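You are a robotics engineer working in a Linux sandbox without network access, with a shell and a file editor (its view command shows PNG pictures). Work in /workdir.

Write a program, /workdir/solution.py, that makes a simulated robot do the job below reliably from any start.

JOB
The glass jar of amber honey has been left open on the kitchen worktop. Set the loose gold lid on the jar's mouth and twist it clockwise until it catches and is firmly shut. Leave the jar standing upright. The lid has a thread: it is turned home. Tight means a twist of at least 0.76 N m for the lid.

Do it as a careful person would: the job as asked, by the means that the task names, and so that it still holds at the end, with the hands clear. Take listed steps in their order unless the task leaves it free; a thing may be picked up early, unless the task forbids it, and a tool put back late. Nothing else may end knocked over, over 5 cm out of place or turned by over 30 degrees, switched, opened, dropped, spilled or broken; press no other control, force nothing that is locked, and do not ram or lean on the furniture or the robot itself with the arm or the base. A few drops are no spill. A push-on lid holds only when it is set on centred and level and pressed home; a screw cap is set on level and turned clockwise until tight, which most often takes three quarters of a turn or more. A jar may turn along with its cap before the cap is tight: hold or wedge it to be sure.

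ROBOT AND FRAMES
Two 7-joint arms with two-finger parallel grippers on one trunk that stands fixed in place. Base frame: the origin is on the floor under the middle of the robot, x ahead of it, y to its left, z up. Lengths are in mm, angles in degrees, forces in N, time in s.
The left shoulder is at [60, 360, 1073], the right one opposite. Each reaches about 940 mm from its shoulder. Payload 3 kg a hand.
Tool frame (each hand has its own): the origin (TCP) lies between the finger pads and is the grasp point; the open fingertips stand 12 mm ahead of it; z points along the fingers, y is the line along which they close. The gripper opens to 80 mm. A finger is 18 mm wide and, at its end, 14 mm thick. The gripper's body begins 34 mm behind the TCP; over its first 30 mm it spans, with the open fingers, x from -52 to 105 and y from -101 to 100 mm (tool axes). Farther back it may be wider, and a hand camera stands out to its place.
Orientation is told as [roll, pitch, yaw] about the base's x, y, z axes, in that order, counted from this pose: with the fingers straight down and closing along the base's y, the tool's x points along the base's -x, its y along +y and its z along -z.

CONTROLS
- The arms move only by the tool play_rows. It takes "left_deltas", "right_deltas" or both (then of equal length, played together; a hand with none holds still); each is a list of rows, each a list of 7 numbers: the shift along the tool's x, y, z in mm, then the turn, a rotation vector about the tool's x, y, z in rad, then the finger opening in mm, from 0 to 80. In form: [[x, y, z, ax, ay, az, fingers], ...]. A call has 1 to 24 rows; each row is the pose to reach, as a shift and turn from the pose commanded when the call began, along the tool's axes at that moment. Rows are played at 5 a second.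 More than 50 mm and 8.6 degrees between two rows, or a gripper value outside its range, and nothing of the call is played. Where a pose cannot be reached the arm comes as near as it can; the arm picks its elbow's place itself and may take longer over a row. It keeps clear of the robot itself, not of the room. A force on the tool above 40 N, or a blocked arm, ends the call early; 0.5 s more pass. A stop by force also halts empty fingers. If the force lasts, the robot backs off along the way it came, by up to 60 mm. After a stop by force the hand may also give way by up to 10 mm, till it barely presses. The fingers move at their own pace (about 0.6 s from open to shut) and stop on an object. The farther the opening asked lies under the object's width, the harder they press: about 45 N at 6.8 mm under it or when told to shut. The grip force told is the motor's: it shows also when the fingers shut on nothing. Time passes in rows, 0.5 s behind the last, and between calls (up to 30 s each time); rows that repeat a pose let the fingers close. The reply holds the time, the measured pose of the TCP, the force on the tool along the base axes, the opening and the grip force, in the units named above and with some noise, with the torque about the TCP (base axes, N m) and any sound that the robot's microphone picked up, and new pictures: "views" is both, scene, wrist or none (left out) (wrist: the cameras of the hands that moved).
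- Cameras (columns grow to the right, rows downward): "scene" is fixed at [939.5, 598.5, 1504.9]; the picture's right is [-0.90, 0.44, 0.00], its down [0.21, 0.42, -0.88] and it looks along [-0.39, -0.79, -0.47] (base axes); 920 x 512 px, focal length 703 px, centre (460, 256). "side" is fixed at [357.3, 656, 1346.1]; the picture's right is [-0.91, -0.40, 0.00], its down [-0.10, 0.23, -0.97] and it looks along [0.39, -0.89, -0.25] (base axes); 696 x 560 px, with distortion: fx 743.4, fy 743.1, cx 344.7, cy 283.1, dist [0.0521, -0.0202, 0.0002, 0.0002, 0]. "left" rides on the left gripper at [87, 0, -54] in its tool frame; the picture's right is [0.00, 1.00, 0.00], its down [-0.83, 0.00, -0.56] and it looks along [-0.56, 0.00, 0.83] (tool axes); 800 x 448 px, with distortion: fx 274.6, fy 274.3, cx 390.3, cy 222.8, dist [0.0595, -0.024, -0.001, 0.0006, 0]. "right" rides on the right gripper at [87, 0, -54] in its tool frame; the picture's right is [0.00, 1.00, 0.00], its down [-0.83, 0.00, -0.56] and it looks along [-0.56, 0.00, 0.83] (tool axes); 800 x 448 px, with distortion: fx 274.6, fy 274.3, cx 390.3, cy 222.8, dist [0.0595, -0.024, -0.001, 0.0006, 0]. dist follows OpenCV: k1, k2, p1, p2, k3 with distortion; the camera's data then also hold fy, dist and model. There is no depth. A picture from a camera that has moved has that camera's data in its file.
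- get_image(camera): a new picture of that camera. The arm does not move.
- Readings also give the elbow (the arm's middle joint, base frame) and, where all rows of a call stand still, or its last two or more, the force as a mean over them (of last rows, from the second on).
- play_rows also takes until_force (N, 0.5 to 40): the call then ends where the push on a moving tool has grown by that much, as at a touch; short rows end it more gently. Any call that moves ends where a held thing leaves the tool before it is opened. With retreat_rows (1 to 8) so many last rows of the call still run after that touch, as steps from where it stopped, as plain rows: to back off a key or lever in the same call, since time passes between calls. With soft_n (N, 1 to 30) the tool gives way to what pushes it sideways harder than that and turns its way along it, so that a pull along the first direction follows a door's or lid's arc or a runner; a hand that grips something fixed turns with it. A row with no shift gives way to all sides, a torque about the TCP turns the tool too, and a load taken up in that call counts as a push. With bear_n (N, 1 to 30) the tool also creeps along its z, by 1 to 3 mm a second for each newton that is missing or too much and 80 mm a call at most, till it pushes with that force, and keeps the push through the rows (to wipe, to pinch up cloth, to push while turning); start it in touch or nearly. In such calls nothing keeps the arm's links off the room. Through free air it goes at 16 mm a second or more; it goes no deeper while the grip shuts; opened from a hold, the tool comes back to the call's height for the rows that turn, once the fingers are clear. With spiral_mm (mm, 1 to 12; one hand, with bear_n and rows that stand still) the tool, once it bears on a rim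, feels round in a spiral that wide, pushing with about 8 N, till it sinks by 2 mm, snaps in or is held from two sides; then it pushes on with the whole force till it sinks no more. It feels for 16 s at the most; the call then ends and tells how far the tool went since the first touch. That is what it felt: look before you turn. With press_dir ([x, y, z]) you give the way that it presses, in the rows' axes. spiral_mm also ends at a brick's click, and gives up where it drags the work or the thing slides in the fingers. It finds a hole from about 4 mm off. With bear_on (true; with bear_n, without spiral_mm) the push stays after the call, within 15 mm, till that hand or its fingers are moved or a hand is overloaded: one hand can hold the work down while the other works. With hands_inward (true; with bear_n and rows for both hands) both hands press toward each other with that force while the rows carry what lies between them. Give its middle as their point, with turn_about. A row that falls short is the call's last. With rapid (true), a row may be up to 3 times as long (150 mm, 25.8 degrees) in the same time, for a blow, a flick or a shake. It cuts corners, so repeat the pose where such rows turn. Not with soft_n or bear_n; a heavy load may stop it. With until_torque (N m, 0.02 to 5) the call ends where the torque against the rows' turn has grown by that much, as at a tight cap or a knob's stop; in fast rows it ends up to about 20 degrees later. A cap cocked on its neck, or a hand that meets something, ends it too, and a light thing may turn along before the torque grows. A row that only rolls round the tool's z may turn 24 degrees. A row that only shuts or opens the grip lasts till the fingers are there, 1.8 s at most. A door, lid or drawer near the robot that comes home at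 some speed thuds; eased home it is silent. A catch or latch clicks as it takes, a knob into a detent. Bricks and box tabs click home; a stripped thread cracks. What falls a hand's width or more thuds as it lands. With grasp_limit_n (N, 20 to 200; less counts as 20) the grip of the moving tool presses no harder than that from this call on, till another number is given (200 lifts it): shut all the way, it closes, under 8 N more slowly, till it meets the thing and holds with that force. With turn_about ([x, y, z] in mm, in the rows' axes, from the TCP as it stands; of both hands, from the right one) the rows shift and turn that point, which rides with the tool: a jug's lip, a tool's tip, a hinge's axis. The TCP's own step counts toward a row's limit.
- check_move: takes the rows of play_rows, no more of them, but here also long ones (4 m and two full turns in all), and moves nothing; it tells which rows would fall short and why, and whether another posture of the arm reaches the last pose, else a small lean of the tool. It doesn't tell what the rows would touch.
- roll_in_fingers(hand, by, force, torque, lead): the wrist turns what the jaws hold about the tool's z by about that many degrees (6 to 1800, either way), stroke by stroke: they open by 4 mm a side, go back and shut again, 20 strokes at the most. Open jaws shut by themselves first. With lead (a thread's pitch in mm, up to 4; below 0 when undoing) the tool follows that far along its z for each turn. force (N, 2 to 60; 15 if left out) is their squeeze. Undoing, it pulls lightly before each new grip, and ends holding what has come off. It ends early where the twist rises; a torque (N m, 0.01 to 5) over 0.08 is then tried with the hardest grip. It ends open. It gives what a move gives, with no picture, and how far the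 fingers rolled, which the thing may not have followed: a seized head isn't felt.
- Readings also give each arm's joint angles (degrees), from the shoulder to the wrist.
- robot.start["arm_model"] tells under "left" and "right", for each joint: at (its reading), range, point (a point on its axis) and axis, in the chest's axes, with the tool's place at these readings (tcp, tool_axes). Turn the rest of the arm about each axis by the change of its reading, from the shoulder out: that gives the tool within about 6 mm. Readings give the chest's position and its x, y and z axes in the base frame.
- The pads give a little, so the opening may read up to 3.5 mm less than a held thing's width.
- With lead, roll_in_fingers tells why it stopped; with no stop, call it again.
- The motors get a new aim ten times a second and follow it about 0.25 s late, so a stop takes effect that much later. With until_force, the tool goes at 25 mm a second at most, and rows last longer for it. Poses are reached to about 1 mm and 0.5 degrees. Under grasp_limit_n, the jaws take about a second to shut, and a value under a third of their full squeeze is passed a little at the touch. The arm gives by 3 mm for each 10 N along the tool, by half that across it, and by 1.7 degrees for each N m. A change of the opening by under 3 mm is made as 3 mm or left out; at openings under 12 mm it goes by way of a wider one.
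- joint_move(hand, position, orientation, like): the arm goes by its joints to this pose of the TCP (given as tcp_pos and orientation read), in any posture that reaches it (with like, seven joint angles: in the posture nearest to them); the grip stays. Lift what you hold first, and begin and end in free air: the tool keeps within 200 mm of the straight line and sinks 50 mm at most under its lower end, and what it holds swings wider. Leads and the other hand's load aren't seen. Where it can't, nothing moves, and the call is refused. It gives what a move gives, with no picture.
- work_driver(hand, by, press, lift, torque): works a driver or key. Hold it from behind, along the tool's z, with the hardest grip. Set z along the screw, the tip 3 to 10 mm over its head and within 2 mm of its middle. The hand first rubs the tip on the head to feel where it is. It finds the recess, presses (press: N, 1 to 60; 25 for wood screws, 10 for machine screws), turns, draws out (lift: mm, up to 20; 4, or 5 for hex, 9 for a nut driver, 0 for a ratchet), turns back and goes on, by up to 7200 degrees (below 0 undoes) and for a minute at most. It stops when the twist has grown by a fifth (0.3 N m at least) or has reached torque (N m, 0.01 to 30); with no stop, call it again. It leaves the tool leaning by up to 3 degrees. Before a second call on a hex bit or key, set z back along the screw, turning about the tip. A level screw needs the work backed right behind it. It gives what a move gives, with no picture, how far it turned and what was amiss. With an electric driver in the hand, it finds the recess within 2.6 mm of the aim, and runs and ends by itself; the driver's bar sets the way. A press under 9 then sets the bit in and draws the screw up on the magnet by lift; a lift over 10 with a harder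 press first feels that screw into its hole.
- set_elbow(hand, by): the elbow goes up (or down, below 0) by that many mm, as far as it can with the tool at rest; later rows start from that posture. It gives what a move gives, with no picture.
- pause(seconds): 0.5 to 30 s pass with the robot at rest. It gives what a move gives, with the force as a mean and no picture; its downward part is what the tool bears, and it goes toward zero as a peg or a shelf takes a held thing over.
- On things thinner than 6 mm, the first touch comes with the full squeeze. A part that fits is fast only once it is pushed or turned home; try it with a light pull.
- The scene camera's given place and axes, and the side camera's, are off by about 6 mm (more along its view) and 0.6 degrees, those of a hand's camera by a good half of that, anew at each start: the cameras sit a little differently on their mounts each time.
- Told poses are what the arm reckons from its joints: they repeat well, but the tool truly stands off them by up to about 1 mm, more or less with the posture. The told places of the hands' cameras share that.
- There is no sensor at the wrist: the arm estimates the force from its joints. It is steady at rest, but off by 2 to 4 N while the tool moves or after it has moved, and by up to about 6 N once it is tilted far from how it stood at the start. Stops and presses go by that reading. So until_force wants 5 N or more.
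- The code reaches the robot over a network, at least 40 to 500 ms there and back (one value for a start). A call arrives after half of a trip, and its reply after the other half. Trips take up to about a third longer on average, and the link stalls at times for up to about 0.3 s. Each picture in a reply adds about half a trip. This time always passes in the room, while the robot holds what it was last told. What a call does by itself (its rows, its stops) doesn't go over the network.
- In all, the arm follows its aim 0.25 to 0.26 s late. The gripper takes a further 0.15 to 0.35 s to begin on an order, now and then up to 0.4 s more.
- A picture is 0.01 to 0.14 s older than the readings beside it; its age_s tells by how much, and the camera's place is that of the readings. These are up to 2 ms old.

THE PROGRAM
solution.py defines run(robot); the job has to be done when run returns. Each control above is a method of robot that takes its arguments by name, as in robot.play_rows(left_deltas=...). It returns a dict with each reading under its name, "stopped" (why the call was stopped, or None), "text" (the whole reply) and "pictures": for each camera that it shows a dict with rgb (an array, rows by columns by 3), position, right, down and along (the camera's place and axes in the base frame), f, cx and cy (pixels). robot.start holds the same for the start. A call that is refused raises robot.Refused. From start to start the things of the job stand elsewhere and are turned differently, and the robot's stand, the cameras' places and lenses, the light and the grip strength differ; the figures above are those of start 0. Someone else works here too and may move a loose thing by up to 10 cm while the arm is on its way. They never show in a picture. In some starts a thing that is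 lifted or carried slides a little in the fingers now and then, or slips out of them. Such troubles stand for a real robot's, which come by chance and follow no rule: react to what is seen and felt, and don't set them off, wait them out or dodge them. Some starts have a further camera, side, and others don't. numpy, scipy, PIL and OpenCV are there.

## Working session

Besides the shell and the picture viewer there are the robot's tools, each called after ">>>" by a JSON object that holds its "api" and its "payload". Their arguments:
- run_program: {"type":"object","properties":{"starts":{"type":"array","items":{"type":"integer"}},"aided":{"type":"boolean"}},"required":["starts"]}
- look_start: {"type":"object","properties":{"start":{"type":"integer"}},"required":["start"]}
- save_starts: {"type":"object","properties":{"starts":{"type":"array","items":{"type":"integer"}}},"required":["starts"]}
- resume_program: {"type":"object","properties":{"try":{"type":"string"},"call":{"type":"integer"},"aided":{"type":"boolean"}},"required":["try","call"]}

Start 0 reads:
time_s: 0.0
left_tcp_pos: [645.9, 260.6, 1218.4]
left_orientation: [0.0, 0.0, 0.0]
left_contact_force: [0.0, 0.0, 0.0]
left_ft_torque: [0.0, 0.0, 0.0]
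left_gripper_width: 79.9
left_finger_force: 0.1
left_joint angles: [6.4, 6.2, 3.5, 89.0, -0.3, 84.8, 9.8]
left_elbow: [175.1, 342.1, 1377.8]
right_tcp_pos: [583.6, -326.7, 1280.9]
right_orientation: [0.0, 0.0, 0.0]
right_contact_force: [0.0, 0.0, 0.0]
right_ft_torque: [0.0, 0.0, 0.0]
right_gripper_width: 79.9
right_finger_force: 0.0
right_joint angles: [2.5, -5.0, 1.0, 93.4, 0.1, 91.6, 3.5]
right_elbow: [114.9, -356.1, 1394.9]
chest position: [-0.2, 0.1, 1073.0]
chest axes: [[1.0, 0.0004, 0.0], [-0.0004, 1.0, 0.0], [0.0, 0.0, 1.0]]
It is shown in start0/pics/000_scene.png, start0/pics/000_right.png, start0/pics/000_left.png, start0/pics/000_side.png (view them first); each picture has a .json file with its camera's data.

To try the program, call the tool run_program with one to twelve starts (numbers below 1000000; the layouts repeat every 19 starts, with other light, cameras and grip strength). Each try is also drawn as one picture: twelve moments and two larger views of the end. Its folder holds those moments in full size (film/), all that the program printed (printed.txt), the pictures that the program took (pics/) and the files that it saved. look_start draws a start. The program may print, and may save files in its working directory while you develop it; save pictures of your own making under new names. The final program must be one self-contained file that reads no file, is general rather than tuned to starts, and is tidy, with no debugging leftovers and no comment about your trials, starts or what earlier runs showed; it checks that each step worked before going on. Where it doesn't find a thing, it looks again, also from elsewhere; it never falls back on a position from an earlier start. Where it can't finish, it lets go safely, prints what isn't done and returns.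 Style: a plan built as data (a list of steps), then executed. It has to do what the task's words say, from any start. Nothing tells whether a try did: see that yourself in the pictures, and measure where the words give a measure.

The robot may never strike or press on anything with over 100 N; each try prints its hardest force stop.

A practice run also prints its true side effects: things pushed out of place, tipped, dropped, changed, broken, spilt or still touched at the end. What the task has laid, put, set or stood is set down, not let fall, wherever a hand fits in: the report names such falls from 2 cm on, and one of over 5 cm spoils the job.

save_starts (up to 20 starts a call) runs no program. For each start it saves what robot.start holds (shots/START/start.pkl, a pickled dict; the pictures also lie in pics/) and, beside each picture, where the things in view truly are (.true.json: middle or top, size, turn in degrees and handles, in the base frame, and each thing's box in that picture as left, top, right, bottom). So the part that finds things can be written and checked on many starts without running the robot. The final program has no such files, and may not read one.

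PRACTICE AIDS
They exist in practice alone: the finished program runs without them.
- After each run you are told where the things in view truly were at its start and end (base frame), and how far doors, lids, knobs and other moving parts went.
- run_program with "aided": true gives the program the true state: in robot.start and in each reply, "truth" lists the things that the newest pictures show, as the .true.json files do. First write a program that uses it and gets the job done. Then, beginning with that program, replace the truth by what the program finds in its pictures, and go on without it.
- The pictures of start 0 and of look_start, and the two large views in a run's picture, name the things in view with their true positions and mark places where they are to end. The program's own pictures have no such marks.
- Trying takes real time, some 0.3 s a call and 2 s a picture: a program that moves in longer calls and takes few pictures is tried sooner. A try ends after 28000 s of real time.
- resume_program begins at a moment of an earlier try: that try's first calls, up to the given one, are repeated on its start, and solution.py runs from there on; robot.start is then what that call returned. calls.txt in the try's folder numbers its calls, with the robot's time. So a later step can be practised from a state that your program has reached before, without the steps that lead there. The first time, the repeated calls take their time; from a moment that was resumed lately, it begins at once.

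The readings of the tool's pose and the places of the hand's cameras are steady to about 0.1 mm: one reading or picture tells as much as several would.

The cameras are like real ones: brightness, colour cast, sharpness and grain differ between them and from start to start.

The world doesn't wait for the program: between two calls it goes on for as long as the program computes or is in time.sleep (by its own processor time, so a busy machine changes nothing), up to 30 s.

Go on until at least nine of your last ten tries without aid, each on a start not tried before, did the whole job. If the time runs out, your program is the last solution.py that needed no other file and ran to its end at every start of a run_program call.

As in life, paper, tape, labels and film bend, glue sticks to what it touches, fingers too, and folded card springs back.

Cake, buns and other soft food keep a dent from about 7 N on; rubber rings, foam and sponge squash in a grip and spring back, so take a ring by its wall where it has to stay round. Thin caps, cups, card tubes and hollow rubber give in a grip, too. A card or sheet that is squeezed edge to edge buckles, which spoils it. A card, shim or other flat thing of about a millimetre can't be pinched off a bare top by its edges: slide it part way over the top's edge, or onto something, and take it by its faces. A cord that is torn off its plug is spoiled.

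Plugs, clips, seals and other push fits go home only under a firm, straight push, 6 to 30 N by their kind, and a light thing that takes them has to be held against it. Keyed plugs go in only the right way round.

```bash
cd /workdir; ls -laR . | head -50; cat start0/pics/*.json; nproc; python3 -c "import cv2, numpy, scipy; print(cv2.__version__, numpy.__version__, scipy.__version__)"
```

```text
.:
total 16
drwxr-xr-x  4 agent agent 4096 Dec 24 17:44 .
drwxr-xr-x 22 root  root  4096 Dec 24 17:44 ..
drwxr-xr-x  2 agent agent 4096 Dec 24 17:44 pics
drwxr-xr-x  3 agent agent 4096 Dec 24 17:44 start0

./pics:
total 8
drwxr-xr-x 2 agent agent 4096 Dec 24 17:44 .
drwxr-xr-x 4 agent agent 4096 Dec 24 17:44 ..

./start0:
total 12
drwxr-xr-x 3 agent agent 4096 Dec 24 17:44 .
drwxr-xr-x 4 agent agent 4096 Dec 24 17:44 ..
drwxr-xr-x 2 agent agent 4096 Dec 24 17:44 pics

./start0/pics:
total 2284
drwxr-xr-x 2 agent agent   4096 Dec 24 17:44 .
drwxr-xr-x 3 agent agent   4096 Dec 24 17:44 ..
-rw-r--r-- 1 agent agent    271 Jan  1  1970 000_left.json
-rw-r--r-- 1 agent agent 495815 Jan  1  1970 000_left.png
-rw-r--r-- 1 agent agent    271 Jan  1  1970 000_right.json
-rw-r--r-- 1 agent agent 478816 Jan  1  1970 000_right.png
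-rw-r--r-- 1 agent agent    195 Jan  1  1970 000_scene.json
-rw-r--r-- 1 agent agent 703567 Jan  1  1970 000_scene.png
-rw-r--r-- 1 agent agent    275 Jan  1  1970 000_side.json
-rw-r--r-- 1 agent agent 627971 Jan  1  1970 000_side.png
{"position": [559.1, 260.7, 1272.0], "right": [-0.0002, 1.0, -0.0004], "down": [0.8272, 0.0004, 0.5619], "along": [0.5619, -0.0002, -0.8272], "f": 274.6, "cx": 390.3, "cy": 222.8, "fy": 274.3, "dist": [0.0595, -0.024, -0.001, 0.0006, 0], "model": "radial", "age_s": 0.09}{"position": [496.7, -326.0, 1333.6], "right": [-0.0009, 1.0, 0.0003], "down": [0.8275, 0.0005, 0.5615], "along": [0.5615, 0.0008, -0.8275], "f": 274.6, "cx": 390.3, "cy": 222.8, "fy": 274.3, "dist": [0.0595, -0.024, -0.001, 0.0006, 0], "model": "radial", "age_s": 0.098}{"position": [939.5, 598.5, 1504.9], "right": [-0.8986, 0.4387, 0.0], "down": [0.2068, 0.4236, -0.882], "along": [-0.3869, -0.7925, -0.4713], "f": 703.4, "cx": 460.0, "cy": 256.0, "age_s": 0.101}{"position": [357.3, 656.0, 1346.1], "right": [-0.9145, -0.4045, 0.0], "down": [-0.1014, 0.2292, -0.9681], "along": [0.3916, -0.8854, -0.2506], "f": 743.4, "cx": 344.7, "cy": 283.1, "fy": 743.1, "dist": [0.0521, -0.0202, 0.0002, 0.0002, 0], "model": "radial", "age_s": 0.109}2
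4.12.0 2.3.5 1.16.1
```

View /workdir/start0/pics/000_scene.png

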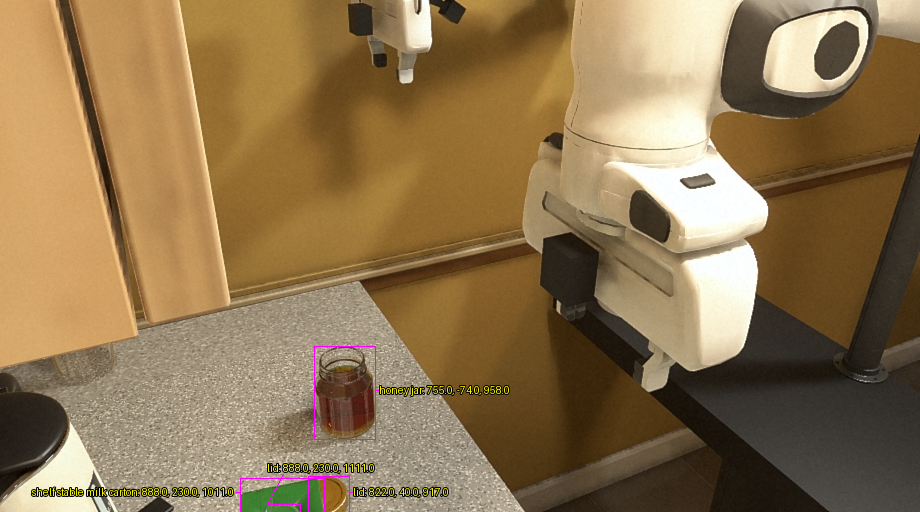

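View /workdir/start0/pics/000_right.png

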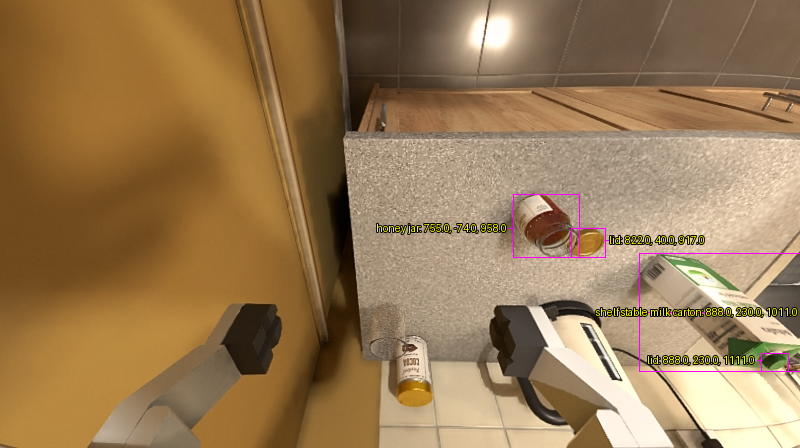

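View /workdir/start0/pics/000_left.png

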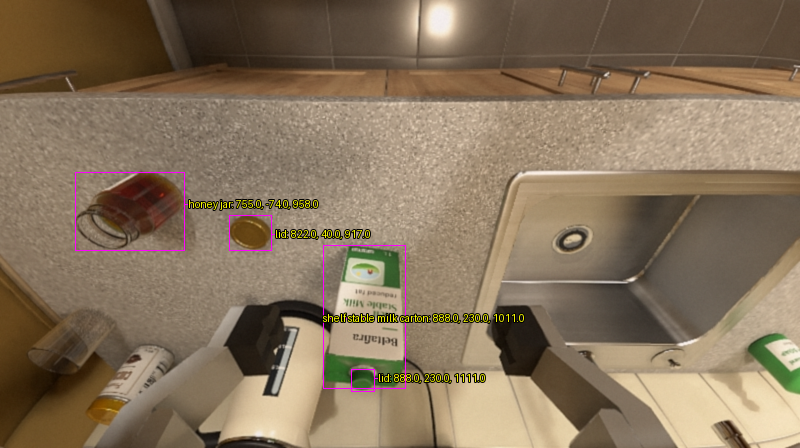

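View /workdir/start0/pics/000_side.png

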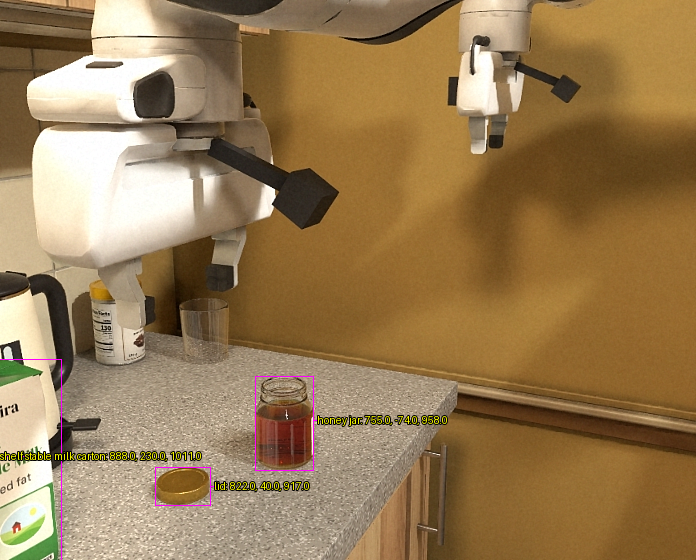

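>>> {"api": "save_starts", "payload": {"starts": [0,1,2,3,4,5,6,7,8,9,10,11,12,13,14,15,16,17,18]}}

```text
shots/0: start.pkl, pics/000_scene.true.json, pics/000_right.true.json, pics/000_left.true.json, pics/000_side.true.json
shots/1: start.pkl, pics/000_scene.true.json, pics/000_right.true.json, pics/000_left.true.json, pics/000_side.true.json
shots/2: start.pkl, pics/000_scene.true.json, pics/000_right.true.json, pics/000_left.true.json, pics/000_side.true.json
shots/3: start.pkl, pics/000_scene.true.json, pics/000_right.true.json, pics/000_left.true.json, pics/000_side.true.json
shots/4: start.pkl, pics/000_scene.true.json, pics/000_right.true.json, pics/000_left.true.json, pics/000_side.true.json
shots/5: start.pkl, pics/000_scene.true.json, pics/000_right.true.json, pics/000_left.true.json, pics/000_side.true.json
shots/6: start.pkl, pics/000_scene.true.json, pics/000_right.true.json, pics/000_left.true.json, pics/000_side.true.json
shots/7: start.pkl, pics/000_scene.true.json, pics/000_right.true.json, pics/000_left.true.json, pics/000_side.true.json
shots/8: start.pkl, pics/000_scene.true.json, pics/000_right.true.json, pics/000_left.true.json, pics/000_side.true.json
shots/9: start.pkl, pics/000_scene.true.json, pics/000_right.true.json, pics/000_left.true.json, pics/000_side.true.json
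shots/10: start.pkl, pics/000_scene.true.json, pics/000_right.true.json, pics/000_left.true.json, pics/000_side.true.json
shots/11: start.pkl, pics/000_scene.true.json, pics/000_right.true.json, pics/000_left.true.json, pics/000_side.true.json
shots/12: start.pkl, pics/000_scene.true.json, pics/000_right.true.json, pics/000_left.true.json, pics/000_side.true.json
shots/13: start.pkl, pics/000_scene.true.json, pics/000_right.true.json, pics/000_left.true.json, pics/000_side.true.json
shots/14: start.pkl, pics/000_scene.true.json, pics/000_right.true.json, pics/000_left.true.json, pics/000_side.true.json
shots/15: start.pkl, pics/000_scene.true.json, pics/000_right.true.json, pics/000_left.true.json, pics/000_side.true.json
shots/16: start.pkl, pics/000_scene.true.json, pics/000_right.true.json, pics/000_left.true.json, pics/000_side.true.json
shots/17: start.pkl, pics/000_scene.true.json, pics/000_right.true.json, pics/000_left.true.json, pics/000_side.true.json
shots/18: start.pkl, pics/000_scene.true.json, pics/000_right.true.json, pics/000_left.true.json, pics/000_side.true.json
```

```bash
cd /workdir; ls shots/0 shots/0/pics; cat shots/0/pics/*.true.json; python3 -c "
import pickle
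s=pickle.load(open('shots/0/start.pkl','rb'))
for k,v in s.items():
    if k=='pictures':
        for c,p in v.items(): print(c,{a:(b if a!='rgb' else b.shape) for a,b in p.items()})
    else: print(k,repr(v))
"
```

```text
shots/0:
pics
start.pkl

shots/0/pics:
000_left.json
000_left.png
000_left.true.json
000_right.json
000_right.png
000_right.true.json
000_scene.json
000_scene.png
000_scene.true.json
000_side.json
000_side.png
000_side.true.json
{"time_s": 0.0, "things": [{"name": "honey jar", "centre": [755.0, -74.0, 958.0], "size": [70.0, 70.0, 96.0], "yaw": 10.0, "tilt": 0, "foot_top_z": [910.0, 1006.0], "box": [75, 172, 184, 250]}, {"name": "lid", "centre": [888.0, 230.0, 1111.0], "size": [27.0, 27.0, 11.0], "yaw": -100.0, "tilt": 0, "foot_top_z": [1105.0, 1116.0], "box": [351, 369, 374, 391]}, {"name": "shelf stable milk carton", "centre": [888.0, 230.0, 1011.0], "size": [90.0, 61.0, 203.0], "yaw": -100.0, "tilt": 0, "foot_top_z": [910.0, 1113.0], "box": [323, 245, 405, 388]}, {"name": "lid", "centre": [822.0, 40.0, 917.0], "size": [60.0, 59.0, 14.0], "yaw": 90.0, "tilt": 0, "foot_top_z": [910.0, 924.0], "box": [229, 215, 271, 250]}]}{"time_s": 0.0, "things": [{"name": "honey jar", "centre": [755.0, -74.0, 958.0], "size": [70.0, 70.0, 96.0], "yaw": 10.0, "tilt": 0, "foot_top_z": [910.0, 1006.0], "box": [513, 194, 579, 257]}, {"name": "lid", "centre": [888.0, 230.0, 1111.0], "size": [27.0, 27.0, 11.0], "yaw": -100.0, "tilt": 0, "foot_top_z": [1105.0, 1116.0], "box": [761, 353, 788, 371]}, {"name": "shelf stable milk carton", "centre": [888.0, 230.0, 1011.0], "size": [90.0, 61.0, 203.0], "yaw": -100.0, "tilt": 0, "foot_top_z": [910.0, 1113.0], "box": [639, 253, 810, 371]}, {"name": "lid", "centre": [822.0, 40.0, 917.0], "size": [60.0, 59.0, 14.0], "yaw": 90.0, "tilt":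 0, "foot_top_z": [910.0, 924.0], "box": [571, 228, 605, 257]}]}{"time_s": 0.0, "things": [{"name": "honey jar", "centre": [755.0, -74.0, 958.0], "size": [70.0, 70.0, 96.0], "yaw": 10.0, "tilt": 0, "foot_top_z": [910.0, 1006.0], "box": [314, 346, 375, 439]}, {"name": "lid", "centre": [888.0, 230.0, 1111.0], "size": [27.0, 27.0, 11.0], "yaw": -100.0, "tilt": 0, "foot_top_z": [1105.0, 1116.0], "box": [267, 504, 300, 512]}, {"name": "shelf stable milk carton", "centre": [888.0, 230.0, 1011.0], "size": [90.0, 61.0, 203.0], "yaw": -100.0, "tilt": 0, "foot_top_z": [910.0, 1113.0], "box": [240, 478, 324, 512]}, {"name": "lid", "centre": [822.0, 40.0, 917.0], "size": [60.0, 59.0, 14.0], "yaw": 90.0, "tilt": 0, "foot_top_z": [910.0, 924.0], "box": [308, 476, 349, 512]}]}{"time_s": 0.0, "things": [{"name": "honey jar", "centre": [755.0, -74.0, 958.0], "size": [70.0, 70.0, 96.0], "yaw": 10.0, "tilt": 0, "foot_top_z": [910.0, 1006.0], "box": [255, 376, 313, 470]}, {"name": "lid", "centre": [888.0, 230.0, 1111.0], "size": [27.0, 27.0, 11.0], "yaw": -100.0, "tilt": 0, "foot_top_z": [1105.0, 1116.0]}, {"name": "shelf stable milk carton", "centre": [888.0, 230.0, 1011.0], "size": [90.0, 61.0, 203.0], "yaw": -100.0, "tilt": 0, "foot_top_z": [910.0, 1113.0], "box": [-9, 359, 61, 569]}, {"name": "lid", "centre": [822.0, 40.0, 917.0], "size": [60.0, 59.0, 14.0], "yaw": 90.0, "tilt": 0, "foot_top_z": [910.0, 924.0], "box": [155, 467, 210, 505]}]}stopped None
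text 'time_s: 0.0\nleft_tcp_pos: [645.9, 260.6, 1218.4]\nleft_orientation: [0.0, 0.0, 0.0]\nleft_contact_force: [0.0, 0.0, 0.0]\nleft_ft_torque: [0.0, 0.0, 0.0]\nleft_gripper_width: 79.9\nleft_finger_force: 0.1\nleft_joint angles: [6.4, 6.2, 3.5, 89.0, -0.3, 84.8, 9.8]\nleft_elbow: [175.1, 342.1, 1377.8]\nright_tcp_pos: [583.6, -326.7, 1280.9]\nright_orientation: [0.0, 0.0, 0.0]\nright_contact_force: [0.0, 0.0, 0.0]\nright_ft_torque: [0.0, 0.0, 0.0]\nright_gripper_width: 79.9\nright_finger_force: 0.0\nright_joint angles: [2.5, -5.0, 1.0, 93.4, 0.1, 91.6, 3.5]\nright_elbow: [114.9, -356.1, 1394.9]\nchest position: [-0.2, 0.1, 1073.0]\nchest axes: [[1.0, 0.0004, 0.0], [-0.0004, 1.0, 0.0], [0.0, 0.0, 1.0]]'
time_s 0.0
left_tcp_pos [645.9, 260.6, 1218.4]
left_orientation [0.0, 0.0, 0.0]
left_contact_force [0.0, 0.0, 0.0]
left_ft_torque [0.0, 0.0, 0.0]
left_gripper_width 79.9
left_finger_force 0.1
left_joint angles [6.4, 6.2, 3.5, 89.0, -0.3, 84.8, 9.8]
left_elbow [175.1, 342.1, 1377.8]
right_tcp_pos [583.6, -326.7, 1280.9]
right_orientation [0.0, 0.0, 0.0]
right_contact_force [0.0, 0.0, 0.0]
right_ft_torque [0.0, 0.0, 0.0]
right_gripper_width 79.9
right_finger_force 0.0
right_joint angles [2.5, -5.0, 1.0, 93.4, 0.1, 91.6, 3.5]
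right_elbow [114.9, -356.1, 1394.9]
chest position [-0.2, 0.1, 1073.0]
chest axes [[1.0, 0.0004, 0.0], [-0.0004, 1.0, 0.0], [0.0, 0.0, 1.0]]
scene {'position': array([ 939.5,  598.5, 1504.9]), 'right': array([-0.8986,  0.4387,  0.    ]), 'down': array([ 0.2068,  0.4236, -0.882 ]), 'along': array([-0.3869, -0.7925, -0.4713]), 'f': 703.4, 'cx': 460.0, 'cy': 256.0, 'age_s': 0.101, 'rgb': (512, 920, 3)}
right {'position': array([ 496.7, -326. , 1333.6]), 'right': array([-9.e-04,  1.e+00,  3.e-04]), 'down': array([8.275e-01, 5.000e-04, 5.615e-01]), 'along': array([ 5.615e-01,  8.000e-04, -8.275e-01]), 'f': 274.6, 'cx': 390.3, 'cy': 222.8, 'fy': 274.3, 'dist': array([ 0.0595, -0.024 , -0.001 ,  0.0006,  0.    ]), 'model': 'radial', 'age_s': 0.098, 'rgb': (448, 800, 3)}
left {'position': array([ 559.1,  260.7, 1272. ]), 'right': array([-2.e-04,  1.e+00, -4.e-04]), 'down': array([8.272e-01, 4.000e-04, 5.619e-01]), 'along': array([ 5.619e-01, -2.000e-04, -8.272e-01]), 'f': 274.6, 'cx': 390.3, 'cy': 222.8, 'fy': 274.3, 'dist': array([ 0.0595, -0.024 , -0.001 ,  0.0006,  0.    ]), 'model': 'radial', 'age_s': 0.09, 'rgb': (448, 800, 3)}
side {'position': array([ 357.3,  656. , 1346.1]), 'right': array([-0.9145, -0.4045,  0.    ]), 'down': array([-0.1014,  0.2292, -0.9681]), 'along': array([ 0.3916, -0.8854, -0.2506]), 'f': 743.4, 'cx': 344.7, 'cy': 283.1, 'fy': 743.1, 'dist': array([ 0.0521, -0.0202,  0.0002,  0.0002,  0.    ]), 'model': 'radial', 'age_s': 0.109, 'rgb': (560, 696, 3)}
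arm_model {'left': {'at': [6.36, 6.25, 3.51, 88.97, -0.34, 84.78, 9.84], 'range': [[-164.0, 164.0], [-99.0, 99.0], [-164.0, 164.0], [6.0, 174.0], [-164.0, 164.0], [-33.0, 179.0], [-209.0, 119.0]], 'point': [[60.0, 360.0, 0.0], [60.0, 360.0, 0.0], [94.2, 356.2, 314.1], [175.0, 342.1, 305.2], [559.2, 275.7, 352.5], [559.2, 275.7, 352.5], [645.9, 260.5, 245.5]], 'axis': [[0.0, 0.0, -1.0], [0.1108, 0.9938, 0.0], [-0.1081, 0.0121, -0.9941], [0.1711, 0.9852, -0.0067], [-0.9811, 0.1709, 0.0907], [0.1716, 0.9852, -0.0007], [-0.0002, 0.0007, 1.0]], 'slides': [False, False, False, False, False, False, False], 'tcp': [645.9, 260.5, 145.5], 'tool_axes': [[-1.0, 0.0007, -0.0002], [0.0007, 1.0, -0.0007], [0.0002, -0.0007, -1.0]]}, 'right': {'at': [2.52, -4.97, 1.02, 93.4, 0.09, 91.6, 3.52], 'range': [[-164.0, 164.0], [-99.0, 99.0], [-164.0, 164.0], [6.0, 174.0], [-164.0, 164.0], [-33.0, 179.0], [-209.0, 119.0]], 'point': [[60.0, -360.0, 0.0], [60.0, -360.0, 0.0], [32.6, -361.2, 314.8], [114.7, -356.1, 322.0], [495.5, -332.5, 415.0], [495.5, -332.5, 415.0], [583.3, -327.0, 307.9]], 'axis': [[0.0, 0.0, 1.0], [-0.044, 0.999, 0.0], [-0.0866, -0.0038, 0.9962], [-0.0616, 0.9981, -0.0015], [0.9977, 0.0617, 0.0275], [-0.0617, 0.9981, 0.0], [-0.0004, -0.0001, -1.0]], 'slides': [False, False, False, False, False, False, False], 'tcp': [583.3, -327.1, 207.9], 'tool_axes': [[-1.0, -0.0002, 0.0004], [-0.0002, 1.0, -0.0001], [-0.0004, -0.0001, -1.0]]}}
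```

```bash
cd /workdir; cat > summ.py <<'E'
import pickle,json,glob,sys,os
import numpy as np
for i in sorted(int(x) for x in os.listdir('shots')):
    s=pickle.load(open(f'shots/{i}/start.pkl','rb'))
    T={}
    for f in glob.glob(f'shots/{i}/pics/*.true.json'):
        for t in json.load(open(f))['things']:
            T[(t['name'],tuple(t['centre']))]=t
    print(i,list(s['pictures']),'L',s['left_tcp_pos'],s['left_orientation'],'R',s['right_tcp_pos'],s['right_orientation'], s['chest position'], s['chest axes'][0])
    for k,t in sorted(T.items()): print('    ',t['name'],t['centre'],t['size'],t['yaw'],t['tilt'],t['foot_top_z'])
E
python3 summ.py
python3 - <<'E'
import cv2,numpy as np
for cam in ['scene','left','right','side']:
    ims=[]
    for i in range(19):
        im=cv2.imread(f'/workdir/shots/{i}/pics/000_{cam}.png')
        if im is None: continue
        im=cv2.resize(im,(480,270),interpolation=cv2.INTER_AREA)
        cv2.putText(im,str(i),(5,25),0,0.9,(0,255,0),2)
        ims.append(im)
    while len(ims)%4: ims.append(np.zeros_like(ims[0]))
    cv2.imwrite(f'/workdir/m_{cam}.png',np.vstack([np.hstack(ims[k:k+4]) for k in range(0,len(ims),4)]))
E
```

```text
0 ['scene', 'right', 'left', 'side'] L [645.9, 260.6, 1218.4] [0.0, 0.0, 0.0] R [583.6, -326.7, 1280.9] [0.0, 0.0, 0.0] [-0.2, 0.1, 1073.0] [1.0, 0.0004, 0.0]
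     honey jar [755.0, -74.0, 958.0] [70.0, 70.0, 96.0] 10.0 0 [910.0, 1006.0]
     lid [822.0, 40.0, 917.0] [60.0, 59.0, 14.0] 90.0 0 [910.0, 924.0]
     lid [888.0, 230.0, 1111.0] [27.0, 27.0, 11.0] -100.0 0 [1105.0, 1116.0]
     shelf stable milk carton [888.0, 230.0, 1011.0] [90.0, 61.0, 203.0] -100.0 0 [910.0, 1113.0]
1 ['scene', 'right', 'left', 'side'] L [652.1, 220.8, 1222.9] [0.0, 0.0, 0.1] R [461.2, -150.7, 1273.2] [0.0, 0.0, 0.0] [-0.2, -0.1, 1072.9] [1.0, 0.0, 0.0]
     honey jar [726.0, -59.0, 958.0] [70.0, 70.0, 96.0] -179.0 0 [910.0, 1006.0]Traceback (most recent call last):
  File "/workdir/summ.py", line 10, in <module>
    for k,t in sorted(T.items()): print('    ',t['name'],t['centre'],t['size'],t['yaw'],t['tilt'],t['foot_top_z'])
                                                                     ~^^^^^^^^
KeyError: 'size'
```

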